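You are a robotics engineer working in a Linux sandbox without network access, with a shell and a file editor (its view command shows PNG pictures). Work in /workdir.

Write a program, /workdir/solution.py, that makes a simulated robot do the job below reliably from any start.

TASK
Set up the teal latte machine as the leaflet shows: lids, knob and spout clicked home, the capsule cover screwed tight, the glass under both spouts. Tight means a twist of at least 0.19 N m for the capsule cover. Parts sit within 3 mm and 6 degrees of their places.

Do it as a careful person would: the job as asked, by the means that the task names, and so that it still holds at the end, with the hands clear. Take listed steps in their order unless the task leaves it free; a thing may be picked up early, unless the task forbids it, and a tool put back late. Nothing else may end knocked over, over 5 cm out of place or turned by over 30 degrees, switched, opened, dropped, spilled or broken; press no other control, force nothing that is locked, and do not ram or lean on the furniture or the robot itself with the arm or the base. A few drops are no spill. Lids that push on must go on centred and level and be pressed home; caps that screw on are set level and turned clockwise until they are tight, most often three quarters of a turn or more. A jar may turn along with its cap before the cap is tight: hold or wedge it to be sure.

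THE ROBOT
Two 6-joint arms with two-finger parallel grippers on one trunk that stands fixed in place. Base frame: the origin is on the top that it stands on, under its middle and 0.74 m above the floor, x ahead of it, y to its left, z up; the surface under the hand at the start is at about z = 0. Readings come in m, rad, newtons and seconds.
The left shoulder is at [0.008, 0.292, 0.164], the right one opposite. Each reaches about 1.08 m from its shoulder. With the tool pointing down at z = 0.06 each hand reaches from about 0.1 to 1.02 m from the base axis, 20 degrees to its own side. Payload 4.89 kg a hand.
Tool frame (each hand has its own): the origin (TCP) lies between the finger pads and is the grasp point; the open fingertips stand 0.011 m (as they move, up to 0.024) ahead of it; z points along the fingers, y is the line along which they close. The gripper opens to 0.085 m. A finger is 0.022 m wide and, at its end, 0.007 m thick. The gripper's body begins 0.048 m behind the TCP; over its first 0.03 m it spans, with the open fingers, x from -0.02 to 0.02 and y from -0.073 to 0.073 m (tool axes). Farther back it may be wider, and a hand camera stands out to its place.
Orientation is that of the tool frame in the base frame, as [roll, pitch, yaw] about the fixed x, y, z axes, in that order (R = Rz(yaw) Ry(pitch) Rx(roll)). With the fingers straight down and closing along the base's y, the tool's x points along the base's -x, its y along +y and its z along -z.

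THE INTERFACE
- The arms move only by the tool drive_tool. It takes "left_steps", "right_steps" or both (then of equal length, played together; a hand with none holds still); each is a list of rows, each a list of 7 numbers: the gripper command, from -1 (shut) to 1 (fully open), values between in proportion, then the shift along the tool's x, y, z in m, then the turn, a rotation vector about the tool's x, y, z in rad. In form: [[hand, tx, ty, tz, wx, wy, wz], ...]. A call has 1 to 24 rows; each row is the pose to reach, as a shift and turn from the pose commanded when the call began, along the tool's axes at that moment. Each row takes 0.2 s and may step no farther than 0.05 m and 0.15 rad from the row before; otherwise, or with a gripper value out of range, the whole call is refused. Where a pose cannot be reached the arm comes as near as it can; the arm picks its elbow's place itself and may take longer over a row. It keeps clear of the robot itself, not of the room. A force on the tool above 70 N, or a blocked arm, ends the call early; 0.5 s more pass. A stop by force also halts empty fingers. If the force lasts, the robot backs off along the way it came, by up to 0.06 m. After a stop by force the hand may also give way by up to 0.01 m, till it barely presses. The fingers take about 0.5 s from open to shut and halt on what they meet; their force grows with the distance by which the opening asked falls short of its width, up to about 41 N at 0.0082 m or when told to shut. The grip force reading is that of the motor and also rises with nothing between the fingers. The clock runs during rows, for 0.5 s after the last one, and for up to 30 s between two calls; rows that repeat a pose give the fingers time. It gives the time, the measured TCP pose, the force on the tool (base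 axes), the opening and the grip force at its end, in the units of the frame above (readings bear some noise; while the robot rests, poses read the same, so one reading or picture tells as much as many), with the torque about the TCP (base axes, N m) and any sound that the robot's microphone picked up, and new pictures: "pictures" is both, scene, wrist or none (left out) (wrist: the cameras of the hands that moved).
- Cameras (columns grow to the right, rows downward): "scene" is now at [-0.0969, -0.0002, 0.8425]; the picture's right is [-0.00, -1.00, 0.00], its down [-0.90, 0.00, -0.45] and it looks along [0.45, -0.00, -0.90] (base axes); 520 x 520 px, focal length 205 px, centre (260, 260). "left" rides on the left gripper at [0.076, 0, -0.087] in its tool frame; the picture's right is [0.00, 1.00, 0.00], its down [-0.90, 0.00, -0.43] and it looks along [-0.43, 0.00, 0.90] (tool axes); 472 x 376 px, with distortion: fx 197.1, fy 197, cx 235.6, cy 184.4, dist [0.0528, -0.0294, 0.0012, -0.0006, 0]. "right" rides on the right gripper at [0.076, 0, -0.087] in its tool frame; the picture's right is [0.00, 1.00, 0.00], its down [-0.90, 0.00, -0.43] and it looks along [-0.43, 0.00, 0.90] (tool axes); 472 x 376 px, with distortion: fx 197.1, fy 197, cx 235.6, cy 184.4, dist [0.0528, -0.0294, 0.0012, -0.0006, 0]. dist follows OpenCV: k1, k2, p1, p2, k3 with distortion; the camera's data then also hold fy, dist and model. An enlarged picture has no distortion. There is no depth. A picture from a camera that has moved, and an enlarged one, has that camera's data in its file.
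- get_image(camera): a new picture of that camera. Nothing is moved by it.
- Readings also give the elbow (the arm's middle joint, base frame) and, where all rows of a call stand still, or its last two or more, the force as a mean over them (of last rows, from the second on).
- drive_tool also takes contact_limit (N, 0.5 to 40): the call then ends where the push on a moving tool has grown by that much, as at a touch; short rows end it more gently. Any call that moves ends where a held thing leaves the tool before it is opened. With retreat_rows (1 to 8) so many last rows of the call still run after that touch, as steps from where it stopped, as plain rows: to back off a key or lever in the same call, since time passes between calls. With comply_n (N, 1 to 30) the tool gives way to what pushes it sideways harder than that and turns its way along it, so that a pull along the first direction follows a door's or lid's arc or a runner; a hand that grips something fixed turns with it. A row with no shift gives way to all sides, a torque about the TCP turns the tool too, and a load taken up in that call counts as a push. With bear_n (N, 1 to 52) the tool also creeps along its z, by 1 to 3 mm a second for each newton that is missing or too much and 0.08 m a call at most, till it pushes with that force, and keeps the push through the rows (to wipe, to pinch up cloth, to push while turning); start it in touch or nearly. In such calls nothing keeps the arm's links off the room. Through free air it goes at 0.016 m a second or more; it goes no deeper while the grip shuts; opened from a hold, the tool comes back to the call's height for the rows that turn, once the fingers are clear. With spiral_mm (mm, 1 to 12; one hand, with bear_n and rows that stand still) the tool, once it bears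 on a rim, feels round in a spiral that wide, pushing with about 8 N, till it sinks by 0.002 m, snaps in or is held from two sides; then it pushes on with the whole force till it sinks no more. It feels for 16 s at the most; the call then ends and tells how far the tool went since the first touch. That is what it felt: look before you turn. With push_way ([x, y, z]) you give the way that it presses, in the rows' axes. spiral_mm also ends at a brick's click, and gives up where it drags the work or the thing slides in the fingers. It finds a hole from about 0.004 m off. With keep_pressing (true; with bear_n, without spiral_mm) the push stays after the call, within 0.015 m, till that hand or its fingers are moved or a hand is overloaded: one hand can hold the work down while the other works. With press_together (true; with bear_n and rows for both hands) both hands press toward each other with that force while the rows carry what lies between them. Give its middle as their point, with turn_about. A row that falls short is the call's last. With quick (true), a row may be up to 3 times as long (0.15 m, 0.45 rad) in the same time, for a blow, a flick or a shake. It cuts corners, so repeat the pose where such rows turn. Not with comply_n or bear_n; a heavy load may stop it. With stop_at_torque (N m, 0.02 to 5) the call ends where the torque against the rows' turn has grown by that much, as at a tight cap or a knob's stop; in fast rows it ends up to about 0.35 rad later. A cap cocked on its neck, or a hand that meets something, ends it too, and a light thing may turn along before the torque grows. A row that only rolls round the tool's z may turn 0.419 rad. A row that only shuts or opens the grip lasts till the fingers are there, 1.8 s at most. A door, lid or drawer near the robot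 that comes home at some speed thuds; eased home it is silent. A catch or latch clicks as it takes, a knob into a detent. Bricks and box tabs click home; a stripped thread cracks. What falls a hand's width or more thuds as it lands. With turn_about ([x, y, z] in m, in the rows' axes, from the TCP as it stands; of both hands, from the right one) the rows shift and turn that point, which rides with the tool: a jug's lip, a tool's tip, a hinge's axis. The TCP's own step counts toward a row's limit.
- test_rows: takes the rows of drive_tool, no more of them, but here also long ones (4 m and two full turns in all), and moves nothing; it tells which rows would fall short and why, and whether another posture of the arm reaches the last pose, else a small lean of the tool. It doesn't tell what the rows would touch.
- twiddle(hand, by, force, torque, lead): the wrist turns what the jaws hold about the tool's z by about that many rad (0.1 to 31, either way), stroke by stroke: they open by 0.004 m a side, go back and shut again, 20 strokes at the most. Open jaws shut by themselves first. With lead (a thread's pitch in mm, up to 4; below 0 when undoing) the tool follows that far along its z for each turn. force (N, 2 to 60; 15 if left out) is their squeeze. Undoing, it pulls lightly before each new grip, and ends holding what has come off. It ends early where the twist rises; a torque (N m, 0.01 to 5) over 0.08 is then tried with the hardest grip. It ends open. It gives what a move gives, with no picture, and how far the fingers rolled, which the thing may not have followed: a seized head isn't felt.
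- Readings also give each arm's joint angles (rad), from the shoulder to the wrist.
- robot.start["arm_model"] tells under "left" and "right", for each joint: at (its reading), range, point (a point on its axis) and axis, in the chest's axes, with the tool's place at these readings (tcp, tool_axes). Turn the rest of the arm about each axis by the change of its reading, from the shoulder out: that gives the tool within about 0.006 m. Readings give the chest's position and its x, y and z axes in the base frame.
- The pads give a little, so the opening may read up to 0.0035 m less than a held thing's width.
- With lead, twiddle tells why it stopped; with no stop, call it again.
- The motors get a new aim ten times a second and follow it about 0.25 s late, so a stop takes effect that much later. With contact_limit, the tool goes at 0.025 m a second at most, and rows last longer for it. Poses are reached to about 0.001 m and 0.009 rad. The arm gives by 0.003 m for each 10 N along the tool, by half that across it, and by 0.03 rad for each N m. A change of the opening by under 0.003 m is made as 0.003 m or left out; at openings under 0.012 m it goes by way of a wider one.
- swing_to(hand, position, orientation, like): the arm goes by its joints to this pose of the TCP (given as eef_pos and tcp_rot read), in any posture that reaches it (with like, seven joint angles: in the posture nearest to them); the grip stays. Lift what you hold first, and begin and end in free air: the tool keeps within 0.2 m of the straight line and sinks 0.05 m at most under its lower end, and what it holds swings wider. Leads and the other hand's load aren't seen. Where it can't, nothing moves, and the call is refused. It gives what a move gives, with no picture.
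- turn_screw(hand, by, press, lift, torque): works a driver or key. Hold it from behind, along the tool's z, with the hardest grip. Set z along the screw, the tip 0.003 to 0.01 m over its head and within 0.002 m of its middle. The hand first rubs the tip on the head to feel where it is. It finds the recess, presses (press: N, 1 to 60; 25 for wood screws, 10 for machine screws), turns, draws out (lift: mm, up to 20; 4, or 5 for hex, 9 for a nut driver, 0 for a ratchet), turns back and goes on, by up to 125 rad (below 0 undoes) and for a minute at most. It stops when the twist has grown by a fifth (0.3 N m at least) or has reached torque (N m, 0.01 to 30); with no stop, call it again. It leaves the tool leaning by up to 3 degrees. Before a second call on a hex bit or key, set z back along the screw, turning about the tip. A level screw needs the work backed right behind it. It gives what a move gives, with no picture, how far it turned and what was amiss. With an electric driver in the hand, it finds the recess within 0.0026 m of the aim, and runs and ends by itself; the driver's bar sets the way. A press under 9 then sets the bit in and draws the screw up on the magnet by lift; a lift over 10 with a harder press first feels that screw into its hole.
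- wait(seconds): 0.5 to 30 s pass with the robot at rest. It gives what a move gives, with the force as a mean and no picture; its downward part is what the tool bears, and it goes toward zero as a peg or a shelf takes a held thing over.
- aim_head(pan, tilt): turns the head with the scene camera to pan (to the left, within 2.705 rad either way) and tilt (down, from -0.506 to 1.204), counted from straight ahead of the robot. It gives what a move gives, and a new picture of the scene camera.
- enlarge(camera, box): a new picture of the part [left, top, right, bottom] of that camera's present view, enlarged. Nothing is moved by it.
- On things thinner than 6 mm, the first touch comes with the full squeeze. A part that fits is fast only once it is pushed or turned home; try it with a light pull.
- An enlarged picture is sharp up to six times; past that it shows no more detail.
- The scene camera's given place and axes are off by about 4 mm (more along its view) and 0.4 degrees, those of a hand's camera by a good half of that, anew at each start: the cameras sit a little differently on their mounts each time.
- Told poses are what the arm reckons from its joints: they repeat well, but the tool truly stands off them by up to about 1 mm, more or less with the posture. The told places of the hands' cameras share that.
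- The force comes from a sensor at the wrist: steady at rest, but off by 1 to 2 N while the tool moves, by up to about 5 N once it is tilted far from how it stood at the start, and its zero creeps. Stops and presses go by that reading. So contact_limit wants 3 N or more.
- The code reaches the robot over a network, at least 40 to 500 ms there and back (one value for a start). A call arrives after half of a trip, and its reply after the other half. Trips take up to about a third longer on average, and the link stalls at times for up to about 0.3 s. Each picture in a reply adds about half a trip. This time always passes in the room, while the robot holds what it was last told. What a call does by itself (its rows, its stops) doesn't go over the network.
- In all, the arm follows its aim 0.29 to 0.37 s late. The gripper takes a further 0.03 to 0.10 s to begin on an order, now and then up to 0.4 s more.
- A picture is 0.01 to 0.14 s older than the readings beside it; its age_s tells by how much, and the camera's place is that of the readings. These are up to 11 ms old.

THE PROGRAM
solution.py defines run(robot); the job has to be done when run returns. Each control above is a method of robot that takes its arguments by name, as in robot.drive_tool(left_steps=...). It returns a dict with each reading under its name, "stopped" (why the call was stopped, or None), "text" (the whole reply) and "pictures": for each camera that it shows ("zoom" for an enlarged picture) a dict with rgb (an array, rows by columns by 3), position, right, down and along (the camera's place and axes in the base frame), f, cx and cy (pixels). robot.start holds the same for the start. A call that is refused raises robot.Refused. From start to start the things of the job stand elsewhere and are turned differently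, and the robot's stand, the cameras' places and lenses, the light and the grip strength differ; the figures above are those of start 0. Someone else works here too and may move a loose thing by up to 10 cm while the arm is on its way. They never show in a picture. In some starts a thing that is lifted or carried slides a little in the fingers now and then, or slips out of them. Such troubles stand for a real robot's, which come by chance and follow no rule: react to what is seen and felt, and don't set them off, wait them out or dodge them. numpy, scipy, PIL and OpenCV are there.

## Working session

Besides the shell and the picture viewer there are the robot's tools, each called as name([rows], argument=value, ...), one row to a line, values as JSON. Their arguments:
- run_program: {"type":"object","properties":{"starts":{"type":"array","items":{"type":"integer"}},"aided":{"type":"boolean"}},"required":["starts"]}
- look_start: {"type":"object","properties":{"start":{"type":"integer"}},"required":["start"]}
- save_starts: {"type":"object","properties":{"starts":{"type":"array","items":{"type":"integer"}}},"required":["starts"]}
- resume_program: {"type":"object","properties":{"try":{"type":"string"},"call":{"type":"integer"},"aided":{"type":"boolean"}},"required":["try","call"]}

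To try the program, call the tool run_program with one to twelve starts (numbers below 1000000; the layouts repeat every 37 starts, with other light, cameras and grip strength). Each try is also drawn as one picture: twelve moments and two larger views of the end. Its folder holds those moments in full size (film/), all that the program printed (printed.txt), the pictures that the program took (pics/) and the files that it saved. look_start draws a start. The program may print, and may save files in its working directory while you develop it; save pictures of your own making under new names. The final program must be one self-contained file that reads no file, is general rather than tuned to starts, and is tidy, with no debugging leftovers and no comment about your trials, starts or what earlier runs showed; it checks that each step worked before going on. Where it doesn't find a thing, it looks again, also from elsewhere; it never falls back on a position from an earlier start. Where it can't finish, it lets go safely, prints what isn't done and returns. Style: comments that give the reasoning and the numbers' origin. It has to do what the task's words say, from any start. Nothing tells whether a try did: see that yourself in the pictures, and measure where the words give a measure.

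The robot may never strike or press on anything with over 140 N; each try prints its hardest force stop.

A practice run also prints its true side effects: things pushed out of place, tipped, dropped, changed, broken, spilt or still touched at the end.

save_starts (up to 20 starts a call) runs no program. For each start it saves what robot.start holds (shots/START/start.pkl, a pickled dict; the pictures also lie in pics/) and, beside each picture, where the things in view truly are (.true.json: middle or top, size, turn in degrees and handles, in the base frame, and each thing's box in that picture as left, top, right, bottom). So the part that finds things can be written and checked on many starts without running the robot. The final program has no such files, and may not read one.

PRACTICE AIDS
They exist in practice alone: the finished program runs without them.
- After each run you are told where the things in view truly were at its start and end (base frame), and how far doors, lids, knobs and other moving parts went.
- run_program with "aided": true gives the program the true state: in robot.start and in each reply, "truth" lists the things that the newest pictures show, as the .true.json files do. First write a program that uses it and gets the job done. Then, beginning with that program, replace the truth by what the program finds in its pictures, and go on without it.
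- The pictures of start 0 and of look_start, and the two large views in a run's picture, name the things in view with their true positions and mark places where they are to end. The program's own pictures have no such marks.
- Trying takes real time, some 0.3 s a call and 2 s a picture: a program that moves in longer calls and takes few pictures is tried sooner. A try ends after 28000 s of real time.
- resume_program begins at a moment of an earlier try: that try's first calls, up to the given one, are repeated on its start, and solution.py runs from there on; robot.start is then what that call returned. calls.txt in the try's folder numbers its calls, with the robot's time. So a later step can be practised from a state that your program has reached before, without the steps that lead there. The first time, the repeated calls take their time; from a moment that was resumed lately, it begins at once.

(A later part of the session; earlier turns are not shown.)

```bash
cd /workdir && cat src/d_view.py src/e_find.py
```

```text
# ----------------------------------------------------- pictures and fitting

# What an edge counts that is out of sight: about as much as one that meets something by chance.
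UNSEEN = .25
CHANCE = np.random.default_rng(0)


class View:
    """An enlarged picture, which has no distortion, with its camera.

    'told' is the camera's pose as the robot reckons it; 'mount' (shared by all views of
    that camera) holds the correction for how it really sits. What may hide an edge is listed in
    'places' (the things, as far as they are known), in 'screens' (the hands, as shape and
    pose) and in 'balls' (the arms, as x, y, z and radius).
    """

    def __init__(self, picture, told, mount, places, screens, balls):
        self.rgb, self.size = picture['rgb'], np.array(picture['rgb'].shape[1::-1])
        self.f, self.centre = picture['f'], np.array([picture['cx'], picture['cy']]) - .5
        self.told, self.mount, self.places, self.screens, self.balls = told, mount, places, screens, balls
        self._slopes = {}

    @property
    def pose(self):
        return self.told @ nudge(self.mount)

    def shrunk(self, factor):
        cx, cy = (self.centre + .5) * factor
        rgb = cv2.resize(self.rgb, None, fx=factor, fy=factor, interpolation=cv2.INTER_AREA)
        return View(dict(rgb=rgb, f=self.f * factor, cx=cx, cy=cy),
                    self.told, self.mount, self.places, self.screens, self.balls)

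    def pixels(self, in_camera):
        return in_camera[..., :2] / np.maximum(in_camera[..., 2:], 1e-3) * self.f + self.centre

    def project(self, points):
        return self.pixels(apply(inv(self.pose), points))

    def inside(self, pixels, border=3):
        return ((pixels > border) & (pixels < self.size - 1 - border)).all(-1)

    def tints(self, blur, black):
        """Log brightness, log(red / green) and log(blue / green): alike in light and in shade.

        'black' is added first, to keep the grain of dark places down.
        """
        light = cv2.GaussianBlur(np.log(self.rgb.astype(np.float32) + black), (0, 0), blur)
        return np.dstack([light.mean(2), light[..., ::2] - light[..., 1:2]])

    def slopes(self, blur):
        """The tints' gradients at this blur, along x and then along y, each in units of its own grain."""
        if blur not in self._slopes:
            image = self.tints(blur, 25)
            gx, gy = cv2.Sobel(image, -1, 1, 0), cv2.Sobel(image, -1, 0, 1)
            grain = np.percentile(np.hypot(gx[::3, ::3], gy[::3, ::3]), 35, axis=(0, 1))
            grain = np.float32(math.sqrt(3) * np.maximum(grain, np.array([.012, .004, .004]) / blur))
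            self._slopes[blur] = np.dstack([gx / grain, gy / grain])
        return self._slopes[blur]

    def crests(self):
        """For each of eight directions, how firm an edge across it lies within a pixel or two."""
        gx, gy = np.dsplit(self.slopes(1.2), 2)
        xx, xy, yy = (gx * gx).sum(2), (gx * gy).sum(2), (gy * gy).sum(2)
        out = np.zeros((8, *xx.shape), np.float32)
        for k in range(8):
            c, s = math.cos(k * math.pi / 8), math.sin(k * math.pi / 8)
            strength = np.sqrt(np.maximum(3 * (c * c * xx + 2 * c * s * xy + s * s * yy) - 2 * (xx + yy), 0))
            crest = firmness(strength) * (strength > .92 * cv2.dilate(strength, None))
            out[k] = cv2.blur(cv2.dilate(crest, None), (3, 3))
        out[:, [0, -1]] = out[:, :, [0, -1]] = UNSEEN
        return out

    def roughly_met(self, in_camera, normals, weight):
        """The share of these edge samples that lie on a crest, for each row of their points in the camera's frame."""
        column, row = np.clip(np.rint(self.pixels(np.float32(in_camera))), 0, self.size - 1).astype(int).T
        direction = np.rint(np.arctan2(normals[:, 1], normals[:, 0]) * 8 / math.pi).astype(int) % 8
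        return weight @ self.crests[direction[:, None], row, column] / weight.sum()

    def response(self, pixels, normals, tone, blur, faint):
        """How strong an edge across these normals is at these pixels (rows by columns).

        A faint edge is averaged over five places along it, which halves the grain.
        """
        steps = [normals[..., ::-1] * (k, -k) for k in ((-6, -3, 0, 3, 6) if faint else (0,))]
        g = sum(cv2.remap(self.slopes(blur), (pixels + step).astype(np.float32), None, cv2.INTER_LINEAR)
                for step in steps) * (.4 if faint else 1)
        nx, ny = normals[..., :1], normals[..., 1:]
        across = g[..., :3] * nx + g[..., 3:] * ny
        along = g[..., 3:] * nx - g[..., :3] * ny
        strength = np.sqrt(np.maximum((across ** 2 - 2 * along ** 2).sum(-1), 0))
        return np.where(tone * across.sum(-1) < 0, 0, strength)

    def hidden(self, in_camera, own=None):
        """Which of these points of the camera's frame lie behind something other than their own shape."""
        pose = self.pose
        middles, rays = apply(inv(pose), self.balls[:, :3]), unit(in_camera)
        along = rays @ middles.T
        hidden = ((along > 0) & (along < np.linalg.norm(in_camera, axis=1)[:, None])
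                  & ((middles ** 2).sum(1) - along ** 2 < self.balls[:, 3] ** 2)).any(1)
        for screen, place in self.screens + [(thing.shape, place) for thing, place in self.places.items()]:
            if screen.solids and screen.solids is not getattr(own, 'solids', None) and not hidden.all():
                there = inv(place) @ pose
                hidden[~hidden] = screen.hides(apply(there, in_camera[~hidden]), there[:3, 3], 1.2 * MM)
        return hidden

    def facing(self, shape, seen):
        """The samples of a shape that face the camera; their points in its frame, normals in the picture, weights.

        'seen' is the shape's pose in the camera's frame.
        """
        s = shape.samples[shape.shown(inv(seen)[:3, 3])]
        points = apply(seen, s[:, :3])
        step = self.pixels(apply(seen, s[:, :3] + 1e-4 * s[:, 3:6])) - self.pixels(points)
        # An edge that runs towards the camera is foreshortened, and counts for less.
        share = np.minimum(np.linalg.norm(step, axis=1) * np.abs(points[:, 2]) / self.f / 1e-4, 1)
        # So do marks on a face that is seen at a grazing angle, since they crowd together.
        squarely = np.abs((unit(points) @ seen[:3, :3] * s[:, 6:9]).sum(1))
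        share *= np.where((s[:, 6:9] == s[:, 9:12]).all(1), np.minimum(squarely / .3, 1), 1)
        keep = share > .25
        return s[keep], points[keep], unit(step[keep])[:, ::-1] * (1, -1), (share * s[:, 14])[keep]

    def edges(self, shape, seen):
        """Those of the facing samples that show in the picture; their pixels, normals, depths and weights."""
        s, points, normals, weight = self.facing(shape, seen)
        pixels = self.pixels(points)
        keep = self.inside(pixels) & (points[:, 2] > .03)
        keep[keep] = ~self.hidden(points[keep], shape)
        return s[keep], pixels[keep], normals[keep], points[keep, 2], weight[keep]


def firmness(strength):
    """0 for grain, towards 1 for any true edge: strong edges must not outvote faint ones."""
    return strength ** 2 / (strength ** 2 + 9)


def match(view, shape, seen, reach):
    """Pair each edge sample with the likeliest edge of the picture within reach (m) of it."""
    s, pixels, normals, depth, weight = view.edges(shape, seen)
    if len(s) < 4:
        return None
    scale = view.f / np.median(depth)
    span = max(2.5, reach * scale)
    offsets = np.linspace(-span, span, 2 * min(30, int(2 * span)) + 1)
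    probe = pixels[:, None] + normals[:, None] * offsets[:, None]
    strength = view.response(probe, normals[:, None], s[:, 13:14], 1.2 if span < 12 else 2., shape.clear)
    left, middle, right = strength[:, :-2], strength[:, 1:-1], strength[:, 2:]
    merit = ((middle >= left) & (middle > right)) * firmness(middle) * middle ** .25
    merit = merit * np.exp(-(offsets[1:-1] / span) ** 2 * 1.5)
    row, best = np.arange(len(s)), merit.argmax(1)
    a, b, c = left[row, best], middle[row, best], right[row, best]
    peak = np.clip((a - c) / np.minimum(2 * (a - 2 * b + c), -1e-6), -.5, .5)
    offset = offsets[best + 1] + peak * (offsets[1] - offsets[0])
    return dict(points=s[:, :3], normals=normals, found=pixels + normals * offset[:, None],
                metres=depth / view.f, full=weight, weight=weight * firmness(b) * (merit[row, best] > 0))


def fit(terms, spread, reaches, start=0.):
    """Move the parameters from their start till the shapes' edges lie on those of the pictures.

    terms: (view, shape, function from the parameters to the shape's pose in the camera's frame).
    spread: how large each parameter is expected to be. reaches: the shrinking search width, in mm.
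    Gives the parameters and the share of the edges that were met.
    """
    x = np.zeros(len(spread)) + start
    for reach in reaches:
        pairs = [(view, seen, match(view, shape, seen(x), reach * MM)) for view, shape, seen in terms]
        pairs = [pair for pair in pairs if pair[2]]
        if not pairs:
            return x, 0.

        def gaps(x):
            return np.concatenate([((view.pixels(apply(seen(x), m['points'])) - m['found'])
                                    * m['normals']).sum(1) * m['metres'] for view, seen, m in pairs])

        weight, full, metres = (np.concatenate([m[key] for _, _, m in pairs])
                                for key in ('weight', 'full', 'metres'))
        gap = gaps(x)
        slope = np.array([(gaps(x + step) - gap) / 1e-3 for step in np.diag(spread * 1e-3)]).T
        # Neighbouring samples err together, hence the generous 0.6 mm for each.
        noise = np.maximum(.6 * MM, metres)
        here, change = x / spread, np.zeros(len(x))
        for _ in range(6):
            width = np.maximum(reach * .3 * MM, .6 * metres)
            w = weight / (1 + ((gap + slope @ change) / width) ** 2) ** 2 / noise ** 2
            normal = slope.T @ (slope * w[:, None]) + np.eye(len(x))
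            change = -np.linalg.solve(normal, slope.T @ (w * gap) + here)
        x = x + change * spread
    met = np.exp(-(gaps(x) / np.maximum(.7 * MM, 1.3 * metres)) ** 2)
    return x, float((weight * met).sum() / full.sum())


def refit(view, shape, pose, spread, reaches=(5, 3, 2, 1.2, .8, .8), about=None):
    """A shape's pose by this view, and the share of its edges that it shows there.

    The spread counts in the shape's own frame, or in the frame 'about'.
    """
    about = pose if about is None else about
    seen, rest = inv(view.pose) @ about, inv(about) @ pose
    x, met = fit([(view, shape, lambda x: seen @ nudge(x) @ rest)], spread, reaches)
    return about @ nudge(x) @ rest, met


def visible(view, shape, pose):
    """The share of a shape's edges, of those that face the camera, that nothing hides or cuts off."""
    seen = inv(view.pose) @ pose
    return len(view.edges(shape, seen)[0]) / max(1, len(view.facing(shape, seen)[0]))


def hunt(view, shape, pose, spread, about):
    """The few shifts and turns, of thousands within this spread, that bring most of a shape's edges together."""
    s, _, normals, depth, weight = view.edges(shape, inv(view.pose) @ pose)
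    if len(s) < 8:
        return []
    some = np.s_[::1 + len(s) // 100]
    points, seen = apply(inv(about) @ pose, s[some, :3]), inv(view.pose) @ about
    best = np.zeros((1, 6))
    # Each round scatters less widely round the best of the last, and looks at a finer picture (pixels to the mm).
    for scatter, fineness, kept in ((1, .7, 24), (.3, 1, 14), (.12, 1.6, 6)):
        coarse = view.shrunk(min(1., fineness / MM * np.median(depth) / view.f))
        tries = np.vstack([best, *(best[:, None] + CHANCE.normal(0, scatter, (len(best), 4000 // len(best), 6)))])
        steps = tries * spread
        moved = points @ Rotation.from_rotvec(-steps[:, 3:]).as_matrix() + steps[:, None, :3]
        merits = coarse.roughly_met(apply(seen, moved), normals[some], weight[some]) - .003 * (tries ** 2).sum(1)
        chosen = []
        for _ in range(kept):
            chosen.append(merits.argmax())
            merits[((moved[:, ::5] - moved[chosen[-1], ::5]) ** 2).sum(2).mean(1) < (2 * MM) ** 2] = -1
        best = tries[chosen]
    return best * spread


def seek(view, shape, pose, spreads, about, doubt=.04):
    """A shape's pose by a sharp view, and the share of its edges met.

    It is expected within the first spread of this pose, but may lie anywhere within the second. A plain fit
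    would then settle on a neighbouring edge, such as the grid's next slot or a shadow's rim. A far pose
    has to beat the near one by the share 'doubt'.
    """
    def shown(there):
        return view.edges(shape, inv(view.pose) @ there)[4].sum() + 1

    def worth(found, met):
        """Nothing is gained by hiding edges, and of two fits that are alike the nearer is the likelier."""
        stray = np.linalg.norm(apply(found, shape.hull) - apply(pose, shape.hull), axis=1).mean()
        return UNSEEN + (met - UNSEEN) * min(1., shown(found) / shown(pose)) - 5 * stray

    near, far = spreads
    plain = refit(view, shape, pose, near, (2.5, 1.5, 1, .8, .8), about)
    rivals = [refit(view, shape, there @ inv(about) @ pose, np.maximum(near, far / 3), (1.5, 1, .8, .8), there)
              for there in (about @ nudge(x) for x in hunt(view, shape, pose, far, about))]
    return max([plain] + rivals, key=lambda result: worth(*result) + doubt * (result is plain))


# ---------------------------------------------------------- finding things

# The job's share of the bench, in cells of 1 cm.
CELLS = np.array([(x, y, 0) for x in np.arange(-.03, .7, .01) for y in np.arange(-.54, .63, .01)])
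# Hues as log(red / green) and log(blue / green), less those of the bench's top in the same
# picture. That takes out the light and the camera's colour cast.
HUES = [('bench', 0, 0), ('clear', .03, .06), ('grey', .15, .12), ('cream', .19, .02), ('teal', -.3, .15),
        ('teal', -.1, .16), ('brown', .36, -.23), ('brown', .58, -.45), ('purple', .6, .85)]
# A shape that lies right has 0.6 to 0.9 of its edges met, one that lies wrong less than half.
SEEN = .5
# The merit of a right guess is 0.5 to 0.8; a wrong one gets near that only on another thing, which that then claims.
FOUND = .45
# How far a first guess may be off: shift (m) and turn (rad) in level axes, the camera's own errors included.
GUESSED = np.array([5, 5, 1.5, .3, .3, 4]) * MM_DEG
# The same, as a rule and at the worst, by a camera whose mount is known: on the bench, and stuck in a hole or a seat.
ON_BENCH = np.array([[4, 4, .7, .15, .15, 3], [6, 6, .3, 0, 0, 5]]) * MM_DEG
STUCK = np.array([[3, 3, .7, 1.5, 1.5, 3], [3, 3, .7, 2.5, 2.5, 5]]) * MM_DEG
# Just let go in its seat. Between the pads, with y from one to the other; a round head may also roll there.
LET_GO = np.array([[2, 2, 1.5, 1.5, 1.5, 2], [4, 4, 3, 4, 4, 4]]) * MM_DEG
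IN_HAND = np.array([[.4, .6, .5, .4, .3, .5], [4, .6, 5, .6, 5, .6]]) * MM_DEG
BY_ITS_HEAD = np.array([[.4, .6, .5, .4, .3, .5], [4, .6, 5, 2, 3, 4]]) * MM_DEG
# Closing in on a seat: the whole machine, and then the host with its play.
AS_A_WHOLE, WITH_PLAY = np.array([[1.5, 1.5, .7, .15, .15, .7], [1, 1, .4, .1, .1, .7]]) * MM_DEG


def without(places, *things):
    return {thing: pose for thing, pose in places.items() if thing not in things}


def at(image, pixels):
    return image[np.rint(pixels[:, 1]).astype(int), np.rint(pixels[:, 0]).astype(int)]


class Search:
    """One view, made ready for trying a thing at many places: its hues, and its edges where nothing known shows."""

    def __init__(self, view):
        # The tolerances below, which count in pixels, suit at most 0.9 of them to the millimetre.
        sight = np.r_[(view.size / 2 - view.centre) / view.f, 1]
        scale = view.f * max(-sight @ view.pose[2, :3], .3) / view.pose[2, 3]
        self.view = view = view.shrunk(min(1., 900 / scale))
        self.cells = CELLS[clearance(CELLS + 3 * MM * UP, without(view.places, BENCH)) > 8 * MM]
        self.open = self.unexplained()
        hues = view.tints(1.2, 8)[..., 1:]
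        bare = at(hues, self.showing(0)[1])
        bare = bare[::1 + len(bare) // 400]
        # The bench's top has one hue all over, so that is the commonest.
        alike = np.linalg.norm(bare[:, None] - bare, axis=2) < .03
        bench = np.median(bare[alike[alike.sum(1).argmax()]], 0) if len(bare) else 0
        self.hue = self.open * np.argmin([((hues - bench - np.float32(hue[1:])) ** 2).sum(2) for hue in HUES], 0)
        view.crests[:, ~self.open] = UNSEEN

    def unexplained(self):
        """The pixels that show neither the robot nor a thing that is known."""
        view = self.view
        columns, rows = view.size // 4
        grid = (np.dstack(np.meshgrid(range(columns), range(rows))).reshape(-1, 2) + .5) * view.size / (columns, rows)
        rays = np.c_[(grid - view.centre) / view.f, np.ones(len(grid))]
        depths = view.pose[2, 3] / np.maximum(-rays @ view.pose[2, :3], .2)
        free = np.uint8(~view.hidden(rays * depths[:, None])).reshape(rows, columns)
        free = cv2.resize(free, tuple(view.size), interpolation=cv2.INTER_NEAREST) > 0
        free[[0, -1]] = free[:, [0, -1]] = False
        return free

    def showing(self, height):
        """The points at this height over the free cells that show in the view, with their pixels and depths."""
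        points = self.cells + height * UP
        in_camera = apply(inv(self.view.pose), points)
        pixels = self.view.pixels(in_camera)
        keep = self.view.inside(pixels) & (in_camera[:, 2] > .05)
        keep[keep] = at(self.open, pixels[keep])
        return points[keep], pixels[keep], in_camera[keep, 2]

    def blobs(self, thing, height, radius, fill):
        """The points at this height where a patch of about the thing's size has its colours, the likeliest first.

        A thin thing fills only so much of the patch.
        """
        points, pixels, depths = self.showing(height)
        sums = cv2.integral(np.uint8(np.isin(self.hue, [k for k, hue in enumerate(HUES) if hue[0] in thing.colours])))

        def share(reach):
            half = np.maximum(reach * self.view.f / depths, 1.5)[:, None]
            low, high = (np.clip(np.rint(pixels + side * half), 0, self.view.size) for side in (-1, 1))
            a, b, c, d = (at(sums, np.c_[x[:, 0], y[:, 1]]) for x in (low, high) for y in (low, high))
            return (a - b - c + d) / (high - low).prod(1)

        # A wall has the colour all round, a part only in the middle.
        merits = share(.45 * radius) + share(.8 * radius) - 1.5 * share(2 * radius)
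        for _ in range(6):
            if merits.max(initial=0) < .3 * fill:
                return
            best = points[merits.argmax()]
            yield best
            merits[np.linalg.norm(points - best, axis=1) < max(.8 * radius, .025)] = 0

    def guesses(self, thing, rest, yaws, spot=None):
        """(share of its edges that are roughly met, pose) for a thing that rests in this way, the best first.

        It is tried round this spot, or else wherever its colours show.
        """
        hull = apply(rest, thing.shape.hull)
        middle = (hull.min(0) + hull.max(0)) / 2
        radius = np.hypot(*(hull - middle)[:, :2].T).max()
        fill = min(1., .8 * cv2.contourArea(cv2.convexHull(np.float32(hull[:, :2] / radius))))
        step, reach = max(2.5 * MM, radius / 40), max(.02, .5 * radius)
        steps = np.arange(-reach, reach + MM, step)
        camera, out = inv(self.view.pose), []
        offsets = np.array([(x, y, 0) for x in steps for y in steps])
        for blob in self.blobs(thing, middle[2], radius, fill) if spot is None else [spot]:
            best = 0, None
            for yaw in np.arange(yaws[0], yaws[1] + 1e-3, min(2.2 * step / radius, 20 * DEG)):
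                pose = standing(*blob[:2], yaw) @ shift(-middle[0], -middle[1]) @ rest
                _, points, normals, weight = self.view.facing(thing.shape, camera @ pose)
                some = np.s_[::1 + len(points) // 80]
                met = self.view.roughly_met(points[some] + offsets[:, None] @ camera[:3, :3].T, normals[some], weight[some])
                best = max(best, (met.max(), shift(*offsets[met.argmax()]) @ pose), key=lambda guess: guess[0])
            out.append(best)
        return sorted(out, key=lambda guess: -guess[0])


def middle_of(thing, pose):
    """A level frame in the middle of a thing."""
    return shift(*apply(pose, thing.shape.hull).mean(0))


def kept_level(thing, pose, found):
    """The pose, slid and turned over what it stands on as far as it was found to be."""
    before, after = middle_of(thing, pose), middle_of(thing, found)
    return standing(*after[:2, 3], yaw_of(found @ inv(pose)), before[2, 3]) @ inv(before) @ pose


def judge(views, thing, pose):
    """A thing's pose by the best of these views, the share of its edges that they meet, and how much they show.

    The last is 1 for each sharp view of the whole thing.
    """
    shares = np.array([visible(view, thing.shape, pose) for view in views])
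    # A view is sharp with 0.8 pixels to the millimetre, or with 40 across the thing.
    scales = np.array([view.f / norm(view.pose[:3, 3] - pose[:3, 3]) for view in views])
    weights = shares ** 2 * np.minimum(1, scales * max(1 / 800, thing.radius / 60))
    best = [k for k in np.argsort(-weights)[:3] if shares[k] > .4]
    if not best:
        return pose, 0., 0.
    reaches = max(7, 60 * thing.radius), 5, 3, 2, 1.2
    fits = [refit(views[k], thing.shape, pose, GUESSED, reaches, middle_of(thing, pose)) for k in best]
    met = np.average([met for _, met in fits], weights=weights[best])
    return kept_level(thing, pose, fits[0][0]), met, weights[best].sum()


def merit(met, shown):
    """The share of a thing's edges that are met, drawn towards chance where little of it shows."""
    return (met * shown + UNSEEN * .2) / (shown + .2)


def candidates(rests, views):
    """(merit, thing, pose) for all that looks like a thing in one of its rests, the best first."""
    guesses, judged = [], []
    for search in map(Search, views):
        for thing, rest, yaws in rests:
            guesses += [(rough, thing, pose) for rough, pose in search.guesses(thing, rest, yaws)[:3] if rough > .3]
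    for _, thing, pose in sorted(guesses, key=lambda guess: -guess[0]):
        if not any(other is thing and alike(thing, pose, found) for _, other, found in judged):
            found, met, shown = judge(views, thing, pose)
            judged.append((merit(met, shown), thing, found))
    return sorted(judged, key=lambda candidate: -candidate[0])


def locate(view, thing, pose):
    """A thing's pose by a sharp view, from a guess up to 12 mm off, and the share of its edges met."""
    if not on_bench(thing, pose):
        return seek(view, thing.shape, pose, STUCK, middle_of(thing, pose))
    found, met = seek(view, thing.shape, pose, ON_BENCH, middle_of(thing, pose))
    return kept_level(thing, pose, found), met


def identify(view, rests, hunch):
    """(merit, thing, pose) for the thing, in one of its rests, that best explains a sharp view of a hunch's place."""
    search, spot = Search(view), middle_of(*hunch)[:3, 3]
    guesses = sorted(((rough, thing, pose) for thing, rest, yaws in rests
                      for rough, pose in search.guesses(thing, rest, yaws, spot)), key=lambda guess: -guess[0])
    rivals = []
    for thing, pose in [hunch] + [guess[1:] for guess in guesses[:5]]:
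        pose, met = locate(view, thing, pose)
        if vacant(thing, pose, view.places):
            rivals.append((merit(met, visible(view, thing.shape, pose) ** 2), thing, pose))
    return max(rivals, key=lambda rival: rival[0], default=(0, *hunch))


def alike(thing, a, b):
    step = inv(a) @ b
    return norm(step[:3, 3]) < 5 * MM and lean_of(step) < .2 and abs(wrap(yaw_of(step), thing.period or 1e-9)) < .1


def on_bench(thing, pose):
    return thing.shape.heights(pose)[0] < 3.5 * MM


def fallen(pose):
    return lean_of(pose) > 45 * DEG


def vacant(thing, pose, places):
    """Whether none of these things stands on the bench where this one would."""
    points = np.vstack([thing.shape.hull, [frame[:3, 3] for frame, _ in thing.shape.blocks]])
    others = {other: there for other, there in without(places, BENCH, ROOM).items() if on_bench(other, there)}
    return not on_bench(thing, pose) or clearance(apply(pose, points), others).min() > -3 * MM
```

```bash
cd /workdir && cat src/f_arm.py src/g_cell.py
```

```text
# ------------------------------------------------------------------- arms

class Arm:
    """The kinematics of one arm, elbow up, with the lengths of robot.start['arm_model'].

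    The left arm is the mirror image of the right one, so both are worked out as a right arm.
    """
    UPPER, FORE, SHOULDER, ASIDE, WRIST, TOOL = .425, .392, .164, .134, .1, .2421
    # The joints' ranges less a reserve, and off the stretched elbow and the flat wrist, where small steps
    # of the tool ask for large ones of the joints. A tighter elbow would fold the wrist onto the shoulder.
    LOW = np.array([-2.9, -1.6, .3, -1.05, .4, -2.97])
    HIGH = np.array([2.9, 1.9, 2.74, 4.65, 2.74, 2.97])
    # Radii of the balls of links(): column, shoulder, upper arm, elbow, forearm, wrist.
    RADII = np.repeat([.078, .066, .058, .066, .048, .05], [3, 3, 6, 4, 6, 8])
    # Towards things, each long link counts as thick all along as the housings at its ends.
    BULK = np.maximum(RADII, np.repeat([0, .086, 0, .082, 0, .076, 0], [4, 1, 1, 6, 3, 8, 7]))

    def __init__(self, base):
        self.mirror = np.array([1., -np.sign(base[1]), 1.])
        self.base = np.array([base[0], -abs(base[1]), self.SHOULDER])
        # The balls are rough, so the links keep this much more away from things.
        self.margin = 3 * MM

    @staticmethod
    def _plane(pan):
        return np.c_[np.cos(pan), np.sin(pan), 0 * pan], np.c_[-np.sin(pan), np.cos(pan), 0 * pan]

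    def solve(self, poses):
        """Joint angles for each of these tool poses; NaN where there are none."""
        poses = np.reshape(poses, (-1, 4, 4))
        x, z, tcp = (poses[:, :3, k] * self.mirror for k in (0, 2, 3))
        wrist = tcp - self.TOOL * z - self.base
        with np.errstate(invalid='ignore'):
            pan = np.arctan2(wrist[:, 1], wrist[:, 0]) - np.arcsin(self.ASIDE / np.hypot(*wrist[:, :2].T))
            ahead, side = self._plane(pan)
            link = unit(np.cross(z, side))
            end = wrist - self.WRIST * link
            far, high = (end * ahead).sum(1), end[:, 2]
            elbow = np.arccos((far ** 2 + high ** 2 - self.UPPER ** 2 - self.FORE ** 2) / (2 * self.UPPER * self.FORE))
            lift = np.arctan2(far, high) - np.arctan2(self.FORE * np.sin(elbow), self.UPPER + self.FORE * np.cos(elbow))
            pitch = lift + elbow + math.pi / 2 - np.arctan2((link * ahead).sum(1), link[:, 2])
            roll = np.arctan2((x * np.cross(link, z)).sum(1), -(x * link).sum(1))
            joints = np.c_[pan, lift, elbow, wrap(pitch - 1.8) + 1.8, np.arccos((z * side).sum(1)), roll]
        joints[~((joints > self.LOW) & (joints < self.HIGH)).all(1)] = np.nan
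        return joints

    def links(self, joints):
        """The tool poses, and the middles of the balls that fill the links, for these joints."""
        pan, lift, elbow, pitch, swing, roll = np.reshape(joints, (-1, 6)).T
        ahead, side = self._plane(pan)

        def leaning(angle):
            return np.sin(angle)[:, None] * ahead + np.cos(angle)[:, None] * UP

        upper, fore = self.UPPER * leaning(lift), self.FORE * leaning(lift + elbow)
        link = leaning(lift + elbow + math.pi / 2 - pitch)
        z = np.cos(swing)[:, None] * side + np.sin(swing)[:, None] * np.cross(side, link)
        x = np.sin(roll)[:, None] * np.cross(link, z) - np.cos(roll)[:, None] * link
        end = upper + fore + self.ASIDE * side
        wrist = end + self.WRIST * link
        balls = ([0 * side + UP * d for d in (-.13, -.06, .01)] + [side * d for d in (.07, .138, .158)]
                 + [upper * k / 7 + .138 * side for k in range(1, 7)] + [upper + side * d for d in (.158, .11, .06, .01)]
                 + [upper + fore * k / 7 + .007 * side for k in range(1, 7)]
                 + [end - side * d for d in (.127, .09, .05)] + [end + link * d for d in (-.02, .04)]
                 + [wrist + z * d for d in (-.02, .02, .05)])
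        poses = np.tile(np.eye(4), (len(pan), 1, 1))
        x, z = x * self.mirror, z * self.mirror
        poses[:, :3] = np.dstack([x, np.cross(z, x), z, (self.base + wrist) * self.mirror + self.TOOL * z])
        return poses, (self.base + np.stack(balls, 1)) * self.mirror


def carried(poses, points):
    """These points of the tool frame, for each of the poses."""
    return points[:, :3] @ poses[:, :3, :3].transpose(0, 2, 1) + poses[:, None, :3, 3]


def block_gaps(points, frame, size):
    """Distance from each point to a block with rounded upright corners; negative inside."""
    local = np.abs((points - frame[:3, 3]) @ frame[:3, :3]) - size[:3]
    x, y, z = local[..., 0] + size[3], local[..., 1] + size[3], local[..., 2]
    side = np.hypot(np.maximum(x, 0), np.maximum(y, 0)) + np.minimum(np.maximum(x, y), 0) - size[3]
    return np.hypot(np.maximum(side, 0), np.maximum(z, 0)) + np.minimum(np.maximum(side, z), 0)


def blocks_of(places):
    return [(pose @ frame, size) for thing, pose in places.items() for frame, size in thing.shape.blocks]


def clearance(points, places):
    """Distance from each point to the nearest of these things."""
    return np.min([np.ones(points.shape[:-1])] + [block_gaps(points, *block) for block in blocks_of(places)], axis=0)


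def ball_gaps(middles, radii, others, other_radii):
    """The least gap between two sets of balls, for each row."""
    squares = ((middles ** 2).sum(-1)[..., None] + (others ** 2).sum(-1)[..., None, :]
               - 2 * middles @ np.swapaxes(others, -1, -2))
    return (np.sqrt(np.maximum(squares, 0)) - radii[:, None] - other_radii).min((-1, -2))


def small_steps(postures):
    return np.vstack([np.linspace(a, b, 2 + int(np.abs(b - a).max() / .025)) for a, b in zip(postures, postures[1:])])


class Space:
    """The room that one arm has, among the things at their places and beside the other arm."""
    FAR = .05

    def __init__(self, arm, places, other, other_joints):
        """With other_joints None, the other arm counts only with its fixed column."""
        self.arm = arm
        self.blocks = blocks_of(places)
        poses, links = other.links(np.zeros(6) if other_joints is None else other_joints)
        body = hand_balls(.085)[1]
        count = 3 if other_joints is None else None
        self.other = np.vstack([links[0], carried(poses, body)[0], poses[0, :3, 3]])[:count]
        # The robot itself refuses to come close to its other arm.
        self.other_radii = np.r_[other.RADII, body[:, 3], .055][:count] + .02
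        # The shoulder sweeps low round the column. No way leads past a tall thing that stands there.
        swings = np.arange(-100, 101) * .025
        shoulders = arm.links(np.outer(arm.joints[0] + swings, (1, 0, 0, 0, 0, 0)))[1][:, 3:6]
        gaps = (clearance(shoulders, places) - arm.BULK[3:6]).min(1)
        blocked = swings[gaps < min(6 * MM, gaps[100] - MM)]
        self.pans = arm.joints[0] + np.r_[blocked[blocked < 0].max(initial=-9), blocked[blocked > 0].min(initial=9)]

    def gaps(self, joints, width, load=None, landing=False):
        """The least free distance (FAR at the most, -1 out of reach) in each posture.

        load is (part, its pose in the tool). In landing, the fingers may come down close to
        what lies under them.
        """
        joints = np.reshape(joints, (-1, 6))
        gaps = np.full(len(joints), -1.)
        valid = np.isfinite(joints).all(1) & (joints[:, 0] > self.pans[0]) & (joints[:, 0] < self.pans[1])
        if not valid.any():
            return gaps
        poses, links = self.arm.links(joints[valid])
        fingers, body = hand_balls(round(width, 3))
        if load:
            hull = apply(load[1], load[0].shape.hull)
            fingers = np.vstack([fingers, np.c_[hull, np.full(len(hull), 2 * MM)]])
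        groups = [(links[:, 6:], self.arm.BULK[6:] + self.arm.margin, False),
                  (carried(poses, body), body[:, 3], False), (carried(poses, fingers), fingers[:, 3], landing)]
        least = np.minimum(self.FAR, ball_gaps(links[:, 6:], self.arm.RADII[6:] + 4 * MM, self.other, self.other_radii))
        for middles, radii, lands in groups:
            centre, lowest = middles.mean(1), (middles[..., 2] - radii).min(1)
            extent = (np.linalg.norm(middles - centre[:, None], axis=2) + radii).max(1)
            for frame, size in self.blocks:
                rows = block_gaps(centre, frame, size) - extent < least
                if lands:
                    rows &= lowest < frame[2, 3] + np.abs(frame[2, :3]) @ size[:3] - MM
                if rows.any():
                    least[rows] = np.minimum(least[rows], (block_gaps(middles[rows], frame, size) - radii).min(1))
        for middles, radii, _ in groups[1:]:
            least = np.minimum(least, ball_gaps(middles, radii, self.other, self.other_radii))
            least = np.minimum(least, ball_gaps(middles, radii, links[:, :20], self.arm.RADII[:20] + .01))
        folded = ball_gaps(links[:, 22:], self.arm.RADII[22:], links[:, :12], self.arm.RADII[:12] + .022)
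        gaps[valid] = np.minimum(least, folded)
        return gaps

    def line_gaps(self, lines, width):
        """The least gap along each of these chains of tool poses, which lead to a part or away from it."""
        joints = self.arm.solve(lines).reshape(len(lines), -1, 6)
        # A jump of a joint means that the wrist would have to unwind on the way.
        joints[~(np.abs(np.diff(joints, axis=1)).max((1, 2), initial=0) < 1)] = np.nan
        return self.gaps(joints, width, landing=True).reshape(len(lines), -1).min(1)

    def route(self, start, goal, width, load=None, floor=0., patience=200):
        """Joint angles, in small steps, of a free way between two postures; or None.

        The lowest way straight over the things, and over the floor, comes first: a load that
        slips then falls least far.
        """
        ends = np.array([start, goal])
        tight = self.gaps(ends, width, load) - 1.5 * MM
        if not np.isfinite(ends).all() or tight[1] < -1.5 * MM:
            return None
        poses = self.arm.links(ends)[0]

        def free(postures):
            """Away from its ends a way keeps 20 mm clear of everything."""
            away = np.linalg.norm(self.arm.links(postures)[0][:, None, :3, 3] - poses[:, :3, 3], axis=2)
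            needed = np.minimum(.02, (tight + .1 * np.maximum(away - .03, 0)).min(1))
            return self.gaps(postures, width, load) >= needed

        def climb(end, height):
            """The postures up from one end; a tilted hand may first draw back from under something."""
            pose = poses[end]
            rise = max(0, height - pose[2, 3]) * UP
            back = -.05 * unit(pose[:3, 2] * (1, 1, 0)) + min(.02, rise[2]) * UP
            for first in (rise / 4, back):
                way = np.vstack([ends[end], self.arm.solve([shift(*first + (rise - first[2] * UP) * k / 3) @ pose
                                                            for k in range(4)])])
                if np.isfinite(way).all() and free(small_steps(way)).all():
                    return way
            return ends[end:end + 1]

        for height in np.arange(max(floor, poses[:, 2, 3].min()), .56, .04):
            way = small_steps([*climb(0, height), *climb(1, height)[::-1]])
            if free(way[::4]).all() and free(way).all():
                return way
        return self.roam([list(climb(end, .3)) for end in (0, 1)], free, patience)

    def roam(self, stems, free, patience):
        """Grow a tree of free ways from each stem, towards chance postures, till the two meet."""
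        trees = [[stem[:k + 1] for k in range(len(stem))] for stem in stems]

        def grow(tree, target):
            way = min(tree, key=lambda way: norm((way[-1] - target) * (1, 1, 1, .5, .5, .2)))
            steps = small_steps([way[-1], target])
            count = int(np.argmin(np.r_[free(steps), False]))
            if count == len(steps) or count > 4:
                tree.append(way + [steps[-1 if count == len(steps) else count - 3]])
            return count == len(steps)

        for attempt in range(patience):
            stray = CHANCE.normal(0, (.4, .35, .45, .25, .25, .6))
            # The wrist makes up for shoulder and elbow, so that the hand stays about as level as it is.
            stray[3] += stray[1] + stray[2]
            target = stems[0][-1] + (stems[1][-1] - stems[0][-1]) * CHANCE.uniform() + stray
            first, second = trees[::1 if attempt % 2 else -1]
            grow(first, np.clip(target, self.arm.LOW + .1, self.arm.HIGH - .1))
            if grow(second, first[-1][-1]):
                way, kept = trees[0][-1] + trees[1][-1][::-1], [0]
                while kept[-1] < len(way) - 1:
                    kept.append(next(k for k in range(len(way) - 1, kept[-1], -1)
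                                     if k == kept[-1] + 1 or free(small_steps([way[kept[-1]], way[k]])).all()))
                return small_steps([way[k] for k in kept])
        return None


# -------------------------------------------------------------- the robot

class Trouble(Exception):
    """A step has not worked; the text tells what was seen or felt."""


class Hand(Arm):
    """An arm with its latest readings, its camera, and what it holds: (part, its pose in the tool)."""

    def __init__(self, side, start):
        super().__init__(start['arm_model'][side]['point'][0])
        self.side = side
        self.opening = .085
        self.load = None
        self.read(start)
        self.camera = Camera(start['pictures'][side], self.pose)

    def read(self, reply):
        self.pose = shift(*reply[self.side + '_eef_pos'])
        self.pose[:3, :3] = Rotation.from_euler('xyz', reply[self.side + '_tcp_rot']).as_matrix()
        self.joints = np.delete(reply[self.side + '_joint angles'], 2)
        self.width = float(np.clip(reply[self.side + '_gripper_width'], 0, .085))
        self.force = np.array(reply[self.side + '_contact_force'], float)

    @property
    def load_pose(self):
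        return self.pose @ self.load[1]

    @property
    def pads_yaw(self):
        """The heading of the pads' faces, across the line along which they close."""
        return math.atan2(-self.pose[0, 1], self.pose[1, 1])

    def carrying_to(self, pose):
        """The tool pose that brings the load to this pose."""
        return pose @ inv(self.load[1])


class Camera:
    """A camera's lens and whole picture, and how it rides on its carrier: as told, and the correction to that."""

    def __init__(self, picture, carrier):
        self.whole = {key: picture[key] for key in ('rgb', 'f', 'cx', 'cy')}
        told = shift(*picture['position'])
        told[:3, :3] = Rotation.from_matrix(np.transpose([picture[k] for k in ('right', 'down', 'along')])).as_matrix()
        self.on_carrier = inv(carrier) @ told
        self.mount = np.zeros(6)


def eased(length):
    """Stops from 0 to 1 along a way that is this many full steps long, slower at both ends.

    The last stop comes twice: the arm lags by a third of a second, and readings are wanted at rest.
    """
    speeds = [min(1., .35 * (k + 1)) for k in range(int(length / 2) + 3)]
    count = next(n for n in range(1, len(speeds) + 1) if 2 * sum(speeds[:n]) >= length)
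    steps = np.array(speeds[:count] + speeds[count - 1::-1] + [0])
    return np.cumsum(steps) / steps.sum()


class Cell:
    """The robot, and where the things are thought to be."""

    def __init__(self, robot):
        self.robot = robot
        self.hands = [Hand('left', robot.start), Hand('right', robot.start)]
        self.scene = Camera(robot.start['pictures']['scene'], np.eye(4))
        self.places = {BENCH: np.eye(4), MAST: np.eye(4)}
        self.seated = []
        # The parts that have fallen at some time, and so may lie in any attitude.
        self.dropped = set()
        # (thing, pose) for where a missing thing may be: still to be looked at, and looked at in vain.
        self.hunches, self.tried = [], []
        # Where to search first. The arms' feet hide most from the scene camera.
        self.trail = [hand.base * hand.mirror for hand in self.hands]
        # Whether the part in work has clicked home or has been screwed tight.
        self.fast = False
        # After one hard stop, every move is made slowly and ends at a touch.
        self.wary = False

    def call(self, control, **arguments):
        try:
            reply = getattr(self.robot, control)(**arguments)
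        except self.robot.Refused as refusal:
            raise Trouble(f'{control} was refused: {refusal}') from refusal
        for hand in self.hands:
            if hand.side + '_eef_pos' in reply:
                hand.read(reply)
        self.fast |= 'snap' in reply['text']
        self.wary |= 'passed its limit' in str(reply['stopped'])
        for hand in self.hands:
            stop = str(hand.side + '_steps' in arguments and reply['stopped'])
            hand.margin += .012 * ('on something' in stop)
            # Shut on a load, the fingers stand some 8 mm wider than they are asked to.
            if hand.load and ('left the tool' in stop or hand.width < hand.opening + MM):
                part, pose, hand.load = hand.load[0], hand.load_pose, None
                # It has fallen into its seat, if it was over that, or else onto the bench.
                seat = self.places[part.host] @ part.seat if part.host in self.places else np.eye(4)
                over = norm(seat[:2, 3] - pose[:2, 3]) < .03
                self.dropped.add(part)
                self.lose(part, standing(*pose[:2, 3], yaw_of(pose), over * seat[2, 3]))
                raise Trouble(f'the {part.name} has slipped out of the fingers')
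        return reply

    def other(self, hand):
        return self.hands[hand is self.hands[0]]

    def missing(self):
        held = [hand.load[0] for hand in self.hands if hand.load]
        return [thing for thing in (MACHINE, BLOCK, *PARTS) if thing not in (*self.places, *self.seated, *held)]

    def attitudes(self, things):
        """(thing, rest, span of headings) for each way in which these things may stand or lie."""
        return [(thing, *rest) for thing in things for rest in thing.rests + thing.falls * (thing in self.dropped)]

    def lose(self, thing, pose):
        """Give up a thing's place, with those of the parts on it, and search from this pose on."""
        stuck = [part for part in IN_BLOCK if part not in self.seated]
        for lost in (thing, *{MACHINE: self.seated, BLOCK: stuck}.get(thing, ())):
            self.places.pop(lost, None)
        self.hunches.append((thing, pose))
        self.trail = [pose[:3, 3]]

    def open_hunches(self):
        """The hunches that are still worth a look; the block's holes count among them."""
        holes = [(part, self.places[BLOCK] @ hole) for part, hole in IN_BLOCK.items()
                 if BLOCK in self.places and part not in self.dropped]
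        return [(thing, pose) for thing, pose in holes + self.hunches
                if thing in self.missing() and vacant(thing, pose, self.places)
                and not any(other is thing and alike(thing, pose, there) for other, there in self.tried)]

    def with_seated(self, places):
        """Add to these places those of the parts that sit on the machine."""
        for part in self.seated:
            if part.host in places:
                places.setdefault(part, places[part.host] @ part.seat)
        return places

    def space(self, hand, beside=True):
        """The hand's room among all that is known or suspected, with the other arm beside it or not."""
        places = self.with_seated({**dict(self.open_hunches()[::-1]), **self.places})
        return Space(hand, places, self.other(hand), self.other(hand).joints if beside else None)

    def drive(self, hand, poses, **options):
        """Play these tool poses as rows. Gives the last reply, at the first stop at the latest."""
        origin = hand.pose
        for first in range(0, len(poses), 24):
            steps = [inv(origin) @ pose for pose in poses[first:first + 24]]
            rows = [[hand.opening / .0425 - 1, *map(float, step[:3, 3]), *map(float, rotvec(step))] for step in steps]
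            reply = self.call('drive_tool', **{hand.side + '_steps': rows}, **options)
            if reply['stopped']:
                break
            origin = origin @ steps[-1]
        return reply

    def line(self, hand, goal, step=.02, **options):
        """Go straight to the goal, by at most this step (m) a row."""
        way = inv(hand.pose) @ goal
        length = max(norm(way[:3, 3]) / step, norm(rotvec(way)) / .1)
        return self.drive(hand, [between(hand.pose, goal, share) for share in eased(length)], **options)

    def go(self, hand, goal, step=.02, **options):
        """Go straight to the goal, where nothing should be in the way."""
        self.arrive(hand, goal, self.line(hand, goal, step, **(self.guard() | options)))

    def guard(self):
        """15 N is well above what the wrist's sensor is off by in a tilted, moving hand."""
        return dict(contact_limit=15) if self.wary else {}

    def arrive(self, hand, goal, reply):
        if reply['stopped']:
            raise Trouble(f'the {hand.side} hand was {reply["stopped"].split(";")[0]}')
        if norm(hand.pose[:3, 3] - goal[:3, 3]) > .01:
            raise Trouble(f'the {hand.side} hand fell short of its goal')

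    def settle(self, hand, goal, point=(0, 0, 0), within=.2 * MM):
        """Work off what the joints' play leaves between the goal and this point of the tool."""
        for _ in range(4):
            if norm((apply(goal, point) - apply(hand.pose, point))[:2]) < within:
                break
            self.go(hand, goal)

    def jaws(self, hand, opening):
        hand.opening = float(np.clip(opening, 0, .085))
        self.drive(hand, [hand.pose] * 2)

    def route(self, hand, joints, patience=200):
        """While a thing's place isn't known, the hand keeps above the tallest."""
        return self.space(hand).route(hand.joints, joints, hand.width, hand.load, .25 * bool(self.missing()), patience)

    def gets_to(self, hand, postures):
        """Go to the first of these postures to which there is a free way, and tell whether there was one."""
        for joints in postures:
            if np.abs(joints - hand.joints).max() < .01:
                return True
            if (way := self.route(hand, joints)) is not None:
                self.follow(hand, way, self.guard())
                return True
        return False

    def travel(self, hand, goal, feeling=0.):
        """Go to this tool pose by a way that is clear of everything. The planner has found one before, by chance.

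        Within the distance 'feeling' of the goal the hand goes slowly and stops at a touch.
        """
        way = self.route(hand, hand.solve(goal)[0], 1000)
        if way is None:
            raise Trouble(f'no free way for the {hand.side} hand')
        points = hand.links(way)[0][:, :3, 3]
        near = np.argmax(np.linalg.norm(points - points[-1], axis=1) < feeling) if feeling else len(way)
        for stretch, guard in ((way[:near + 1], self.guard()), (way[near:], dict(contact_limit=8))):
            if len(stretch) > 1:
                self.follow(hand, stretch, guard)

    def follow(self, hand, way, guard):
        poses = hand.links(way)[0]
        # Rows may step 0.05 m and 0.15 rad; a load is carried more gently.
        lengths = [max(norm(b[:3, 3] - a[:3, 3]) / (.03 if hand.load else .04), norm(rotvec(inv(a) @ b)) / .125)
                   for a, b in zip(poses, poses[1:])]
        along = np.r_[0, np.cumsum(lengths)]
        stops = eased(along[-1]) * along[-1]
        rows = hand.links(np.transpose([np.interp(stops, along, q) for q in way.T]))[0]
        self.arrive(hand, poses[-1], self.drive(hand, rows, **guard))

    def outlook(self, hand, joints=None, picture=None):
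        """What this hand's camera (None: the scene camera) has in sight, as the arm stands or with these joints.

        Without a picture it serves to work out what would show.
        """
        camera, carrier, shapes, balls = hand.camera if hand else self.scene, np.eye(4), [], []
        for each in self.hands:
            supposed = each is hand and joints is not None
            poses, links = each.links(joints if supposed else each.joints)
            pose = poses[0] if supposed else each.pose
            carrier = pose if each is hand else carrier
            balls.append(np.c_[links[0], each.RADII])
            shapes.append((hand_shape(round(each.width, 3)), pose))
            if each.load:
                shapes.append((each.load[0].shape, pose @ each.load[1]))
        return View(picture or camera.whole, carrier @ camera.on_carrier, camera.mount,
                    self.places, shapes, np.vstack(balls))

    def look(self, hand, points, margin=.012):
        """A picture by this hand's camera (None: the scene camera), enlarged to these points and a margin (m)."""
        view = self.outlook(hand)
        in_camera = apply(inv(view.pose), points)
        pixels, pad = view.pixels(in_camera), margin * view.f / max(in_camera[:, 2].min(), .05)
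        low, high = np.clip(pixels.min(0) - pad, 0, view.size), np.clip(pixels.max(0) + pad, 0, view.size)
        # Enlarging by more than six shows no more detail.
        span = view.size * np.clip(((high - low) / view.size).max(), 1 / 6, 1)
        corner = np.clip((low + high - span) / 2, 0, view.size - span)
        box = [int(round(edge)) for edge in (*corner, *(corner + span))]
        reply = self.call('enlarge', camera=hand.side if hand else 'scene', box=box)
        return self.outlook(hand, picture=reply['pictures']['zoom'])
```

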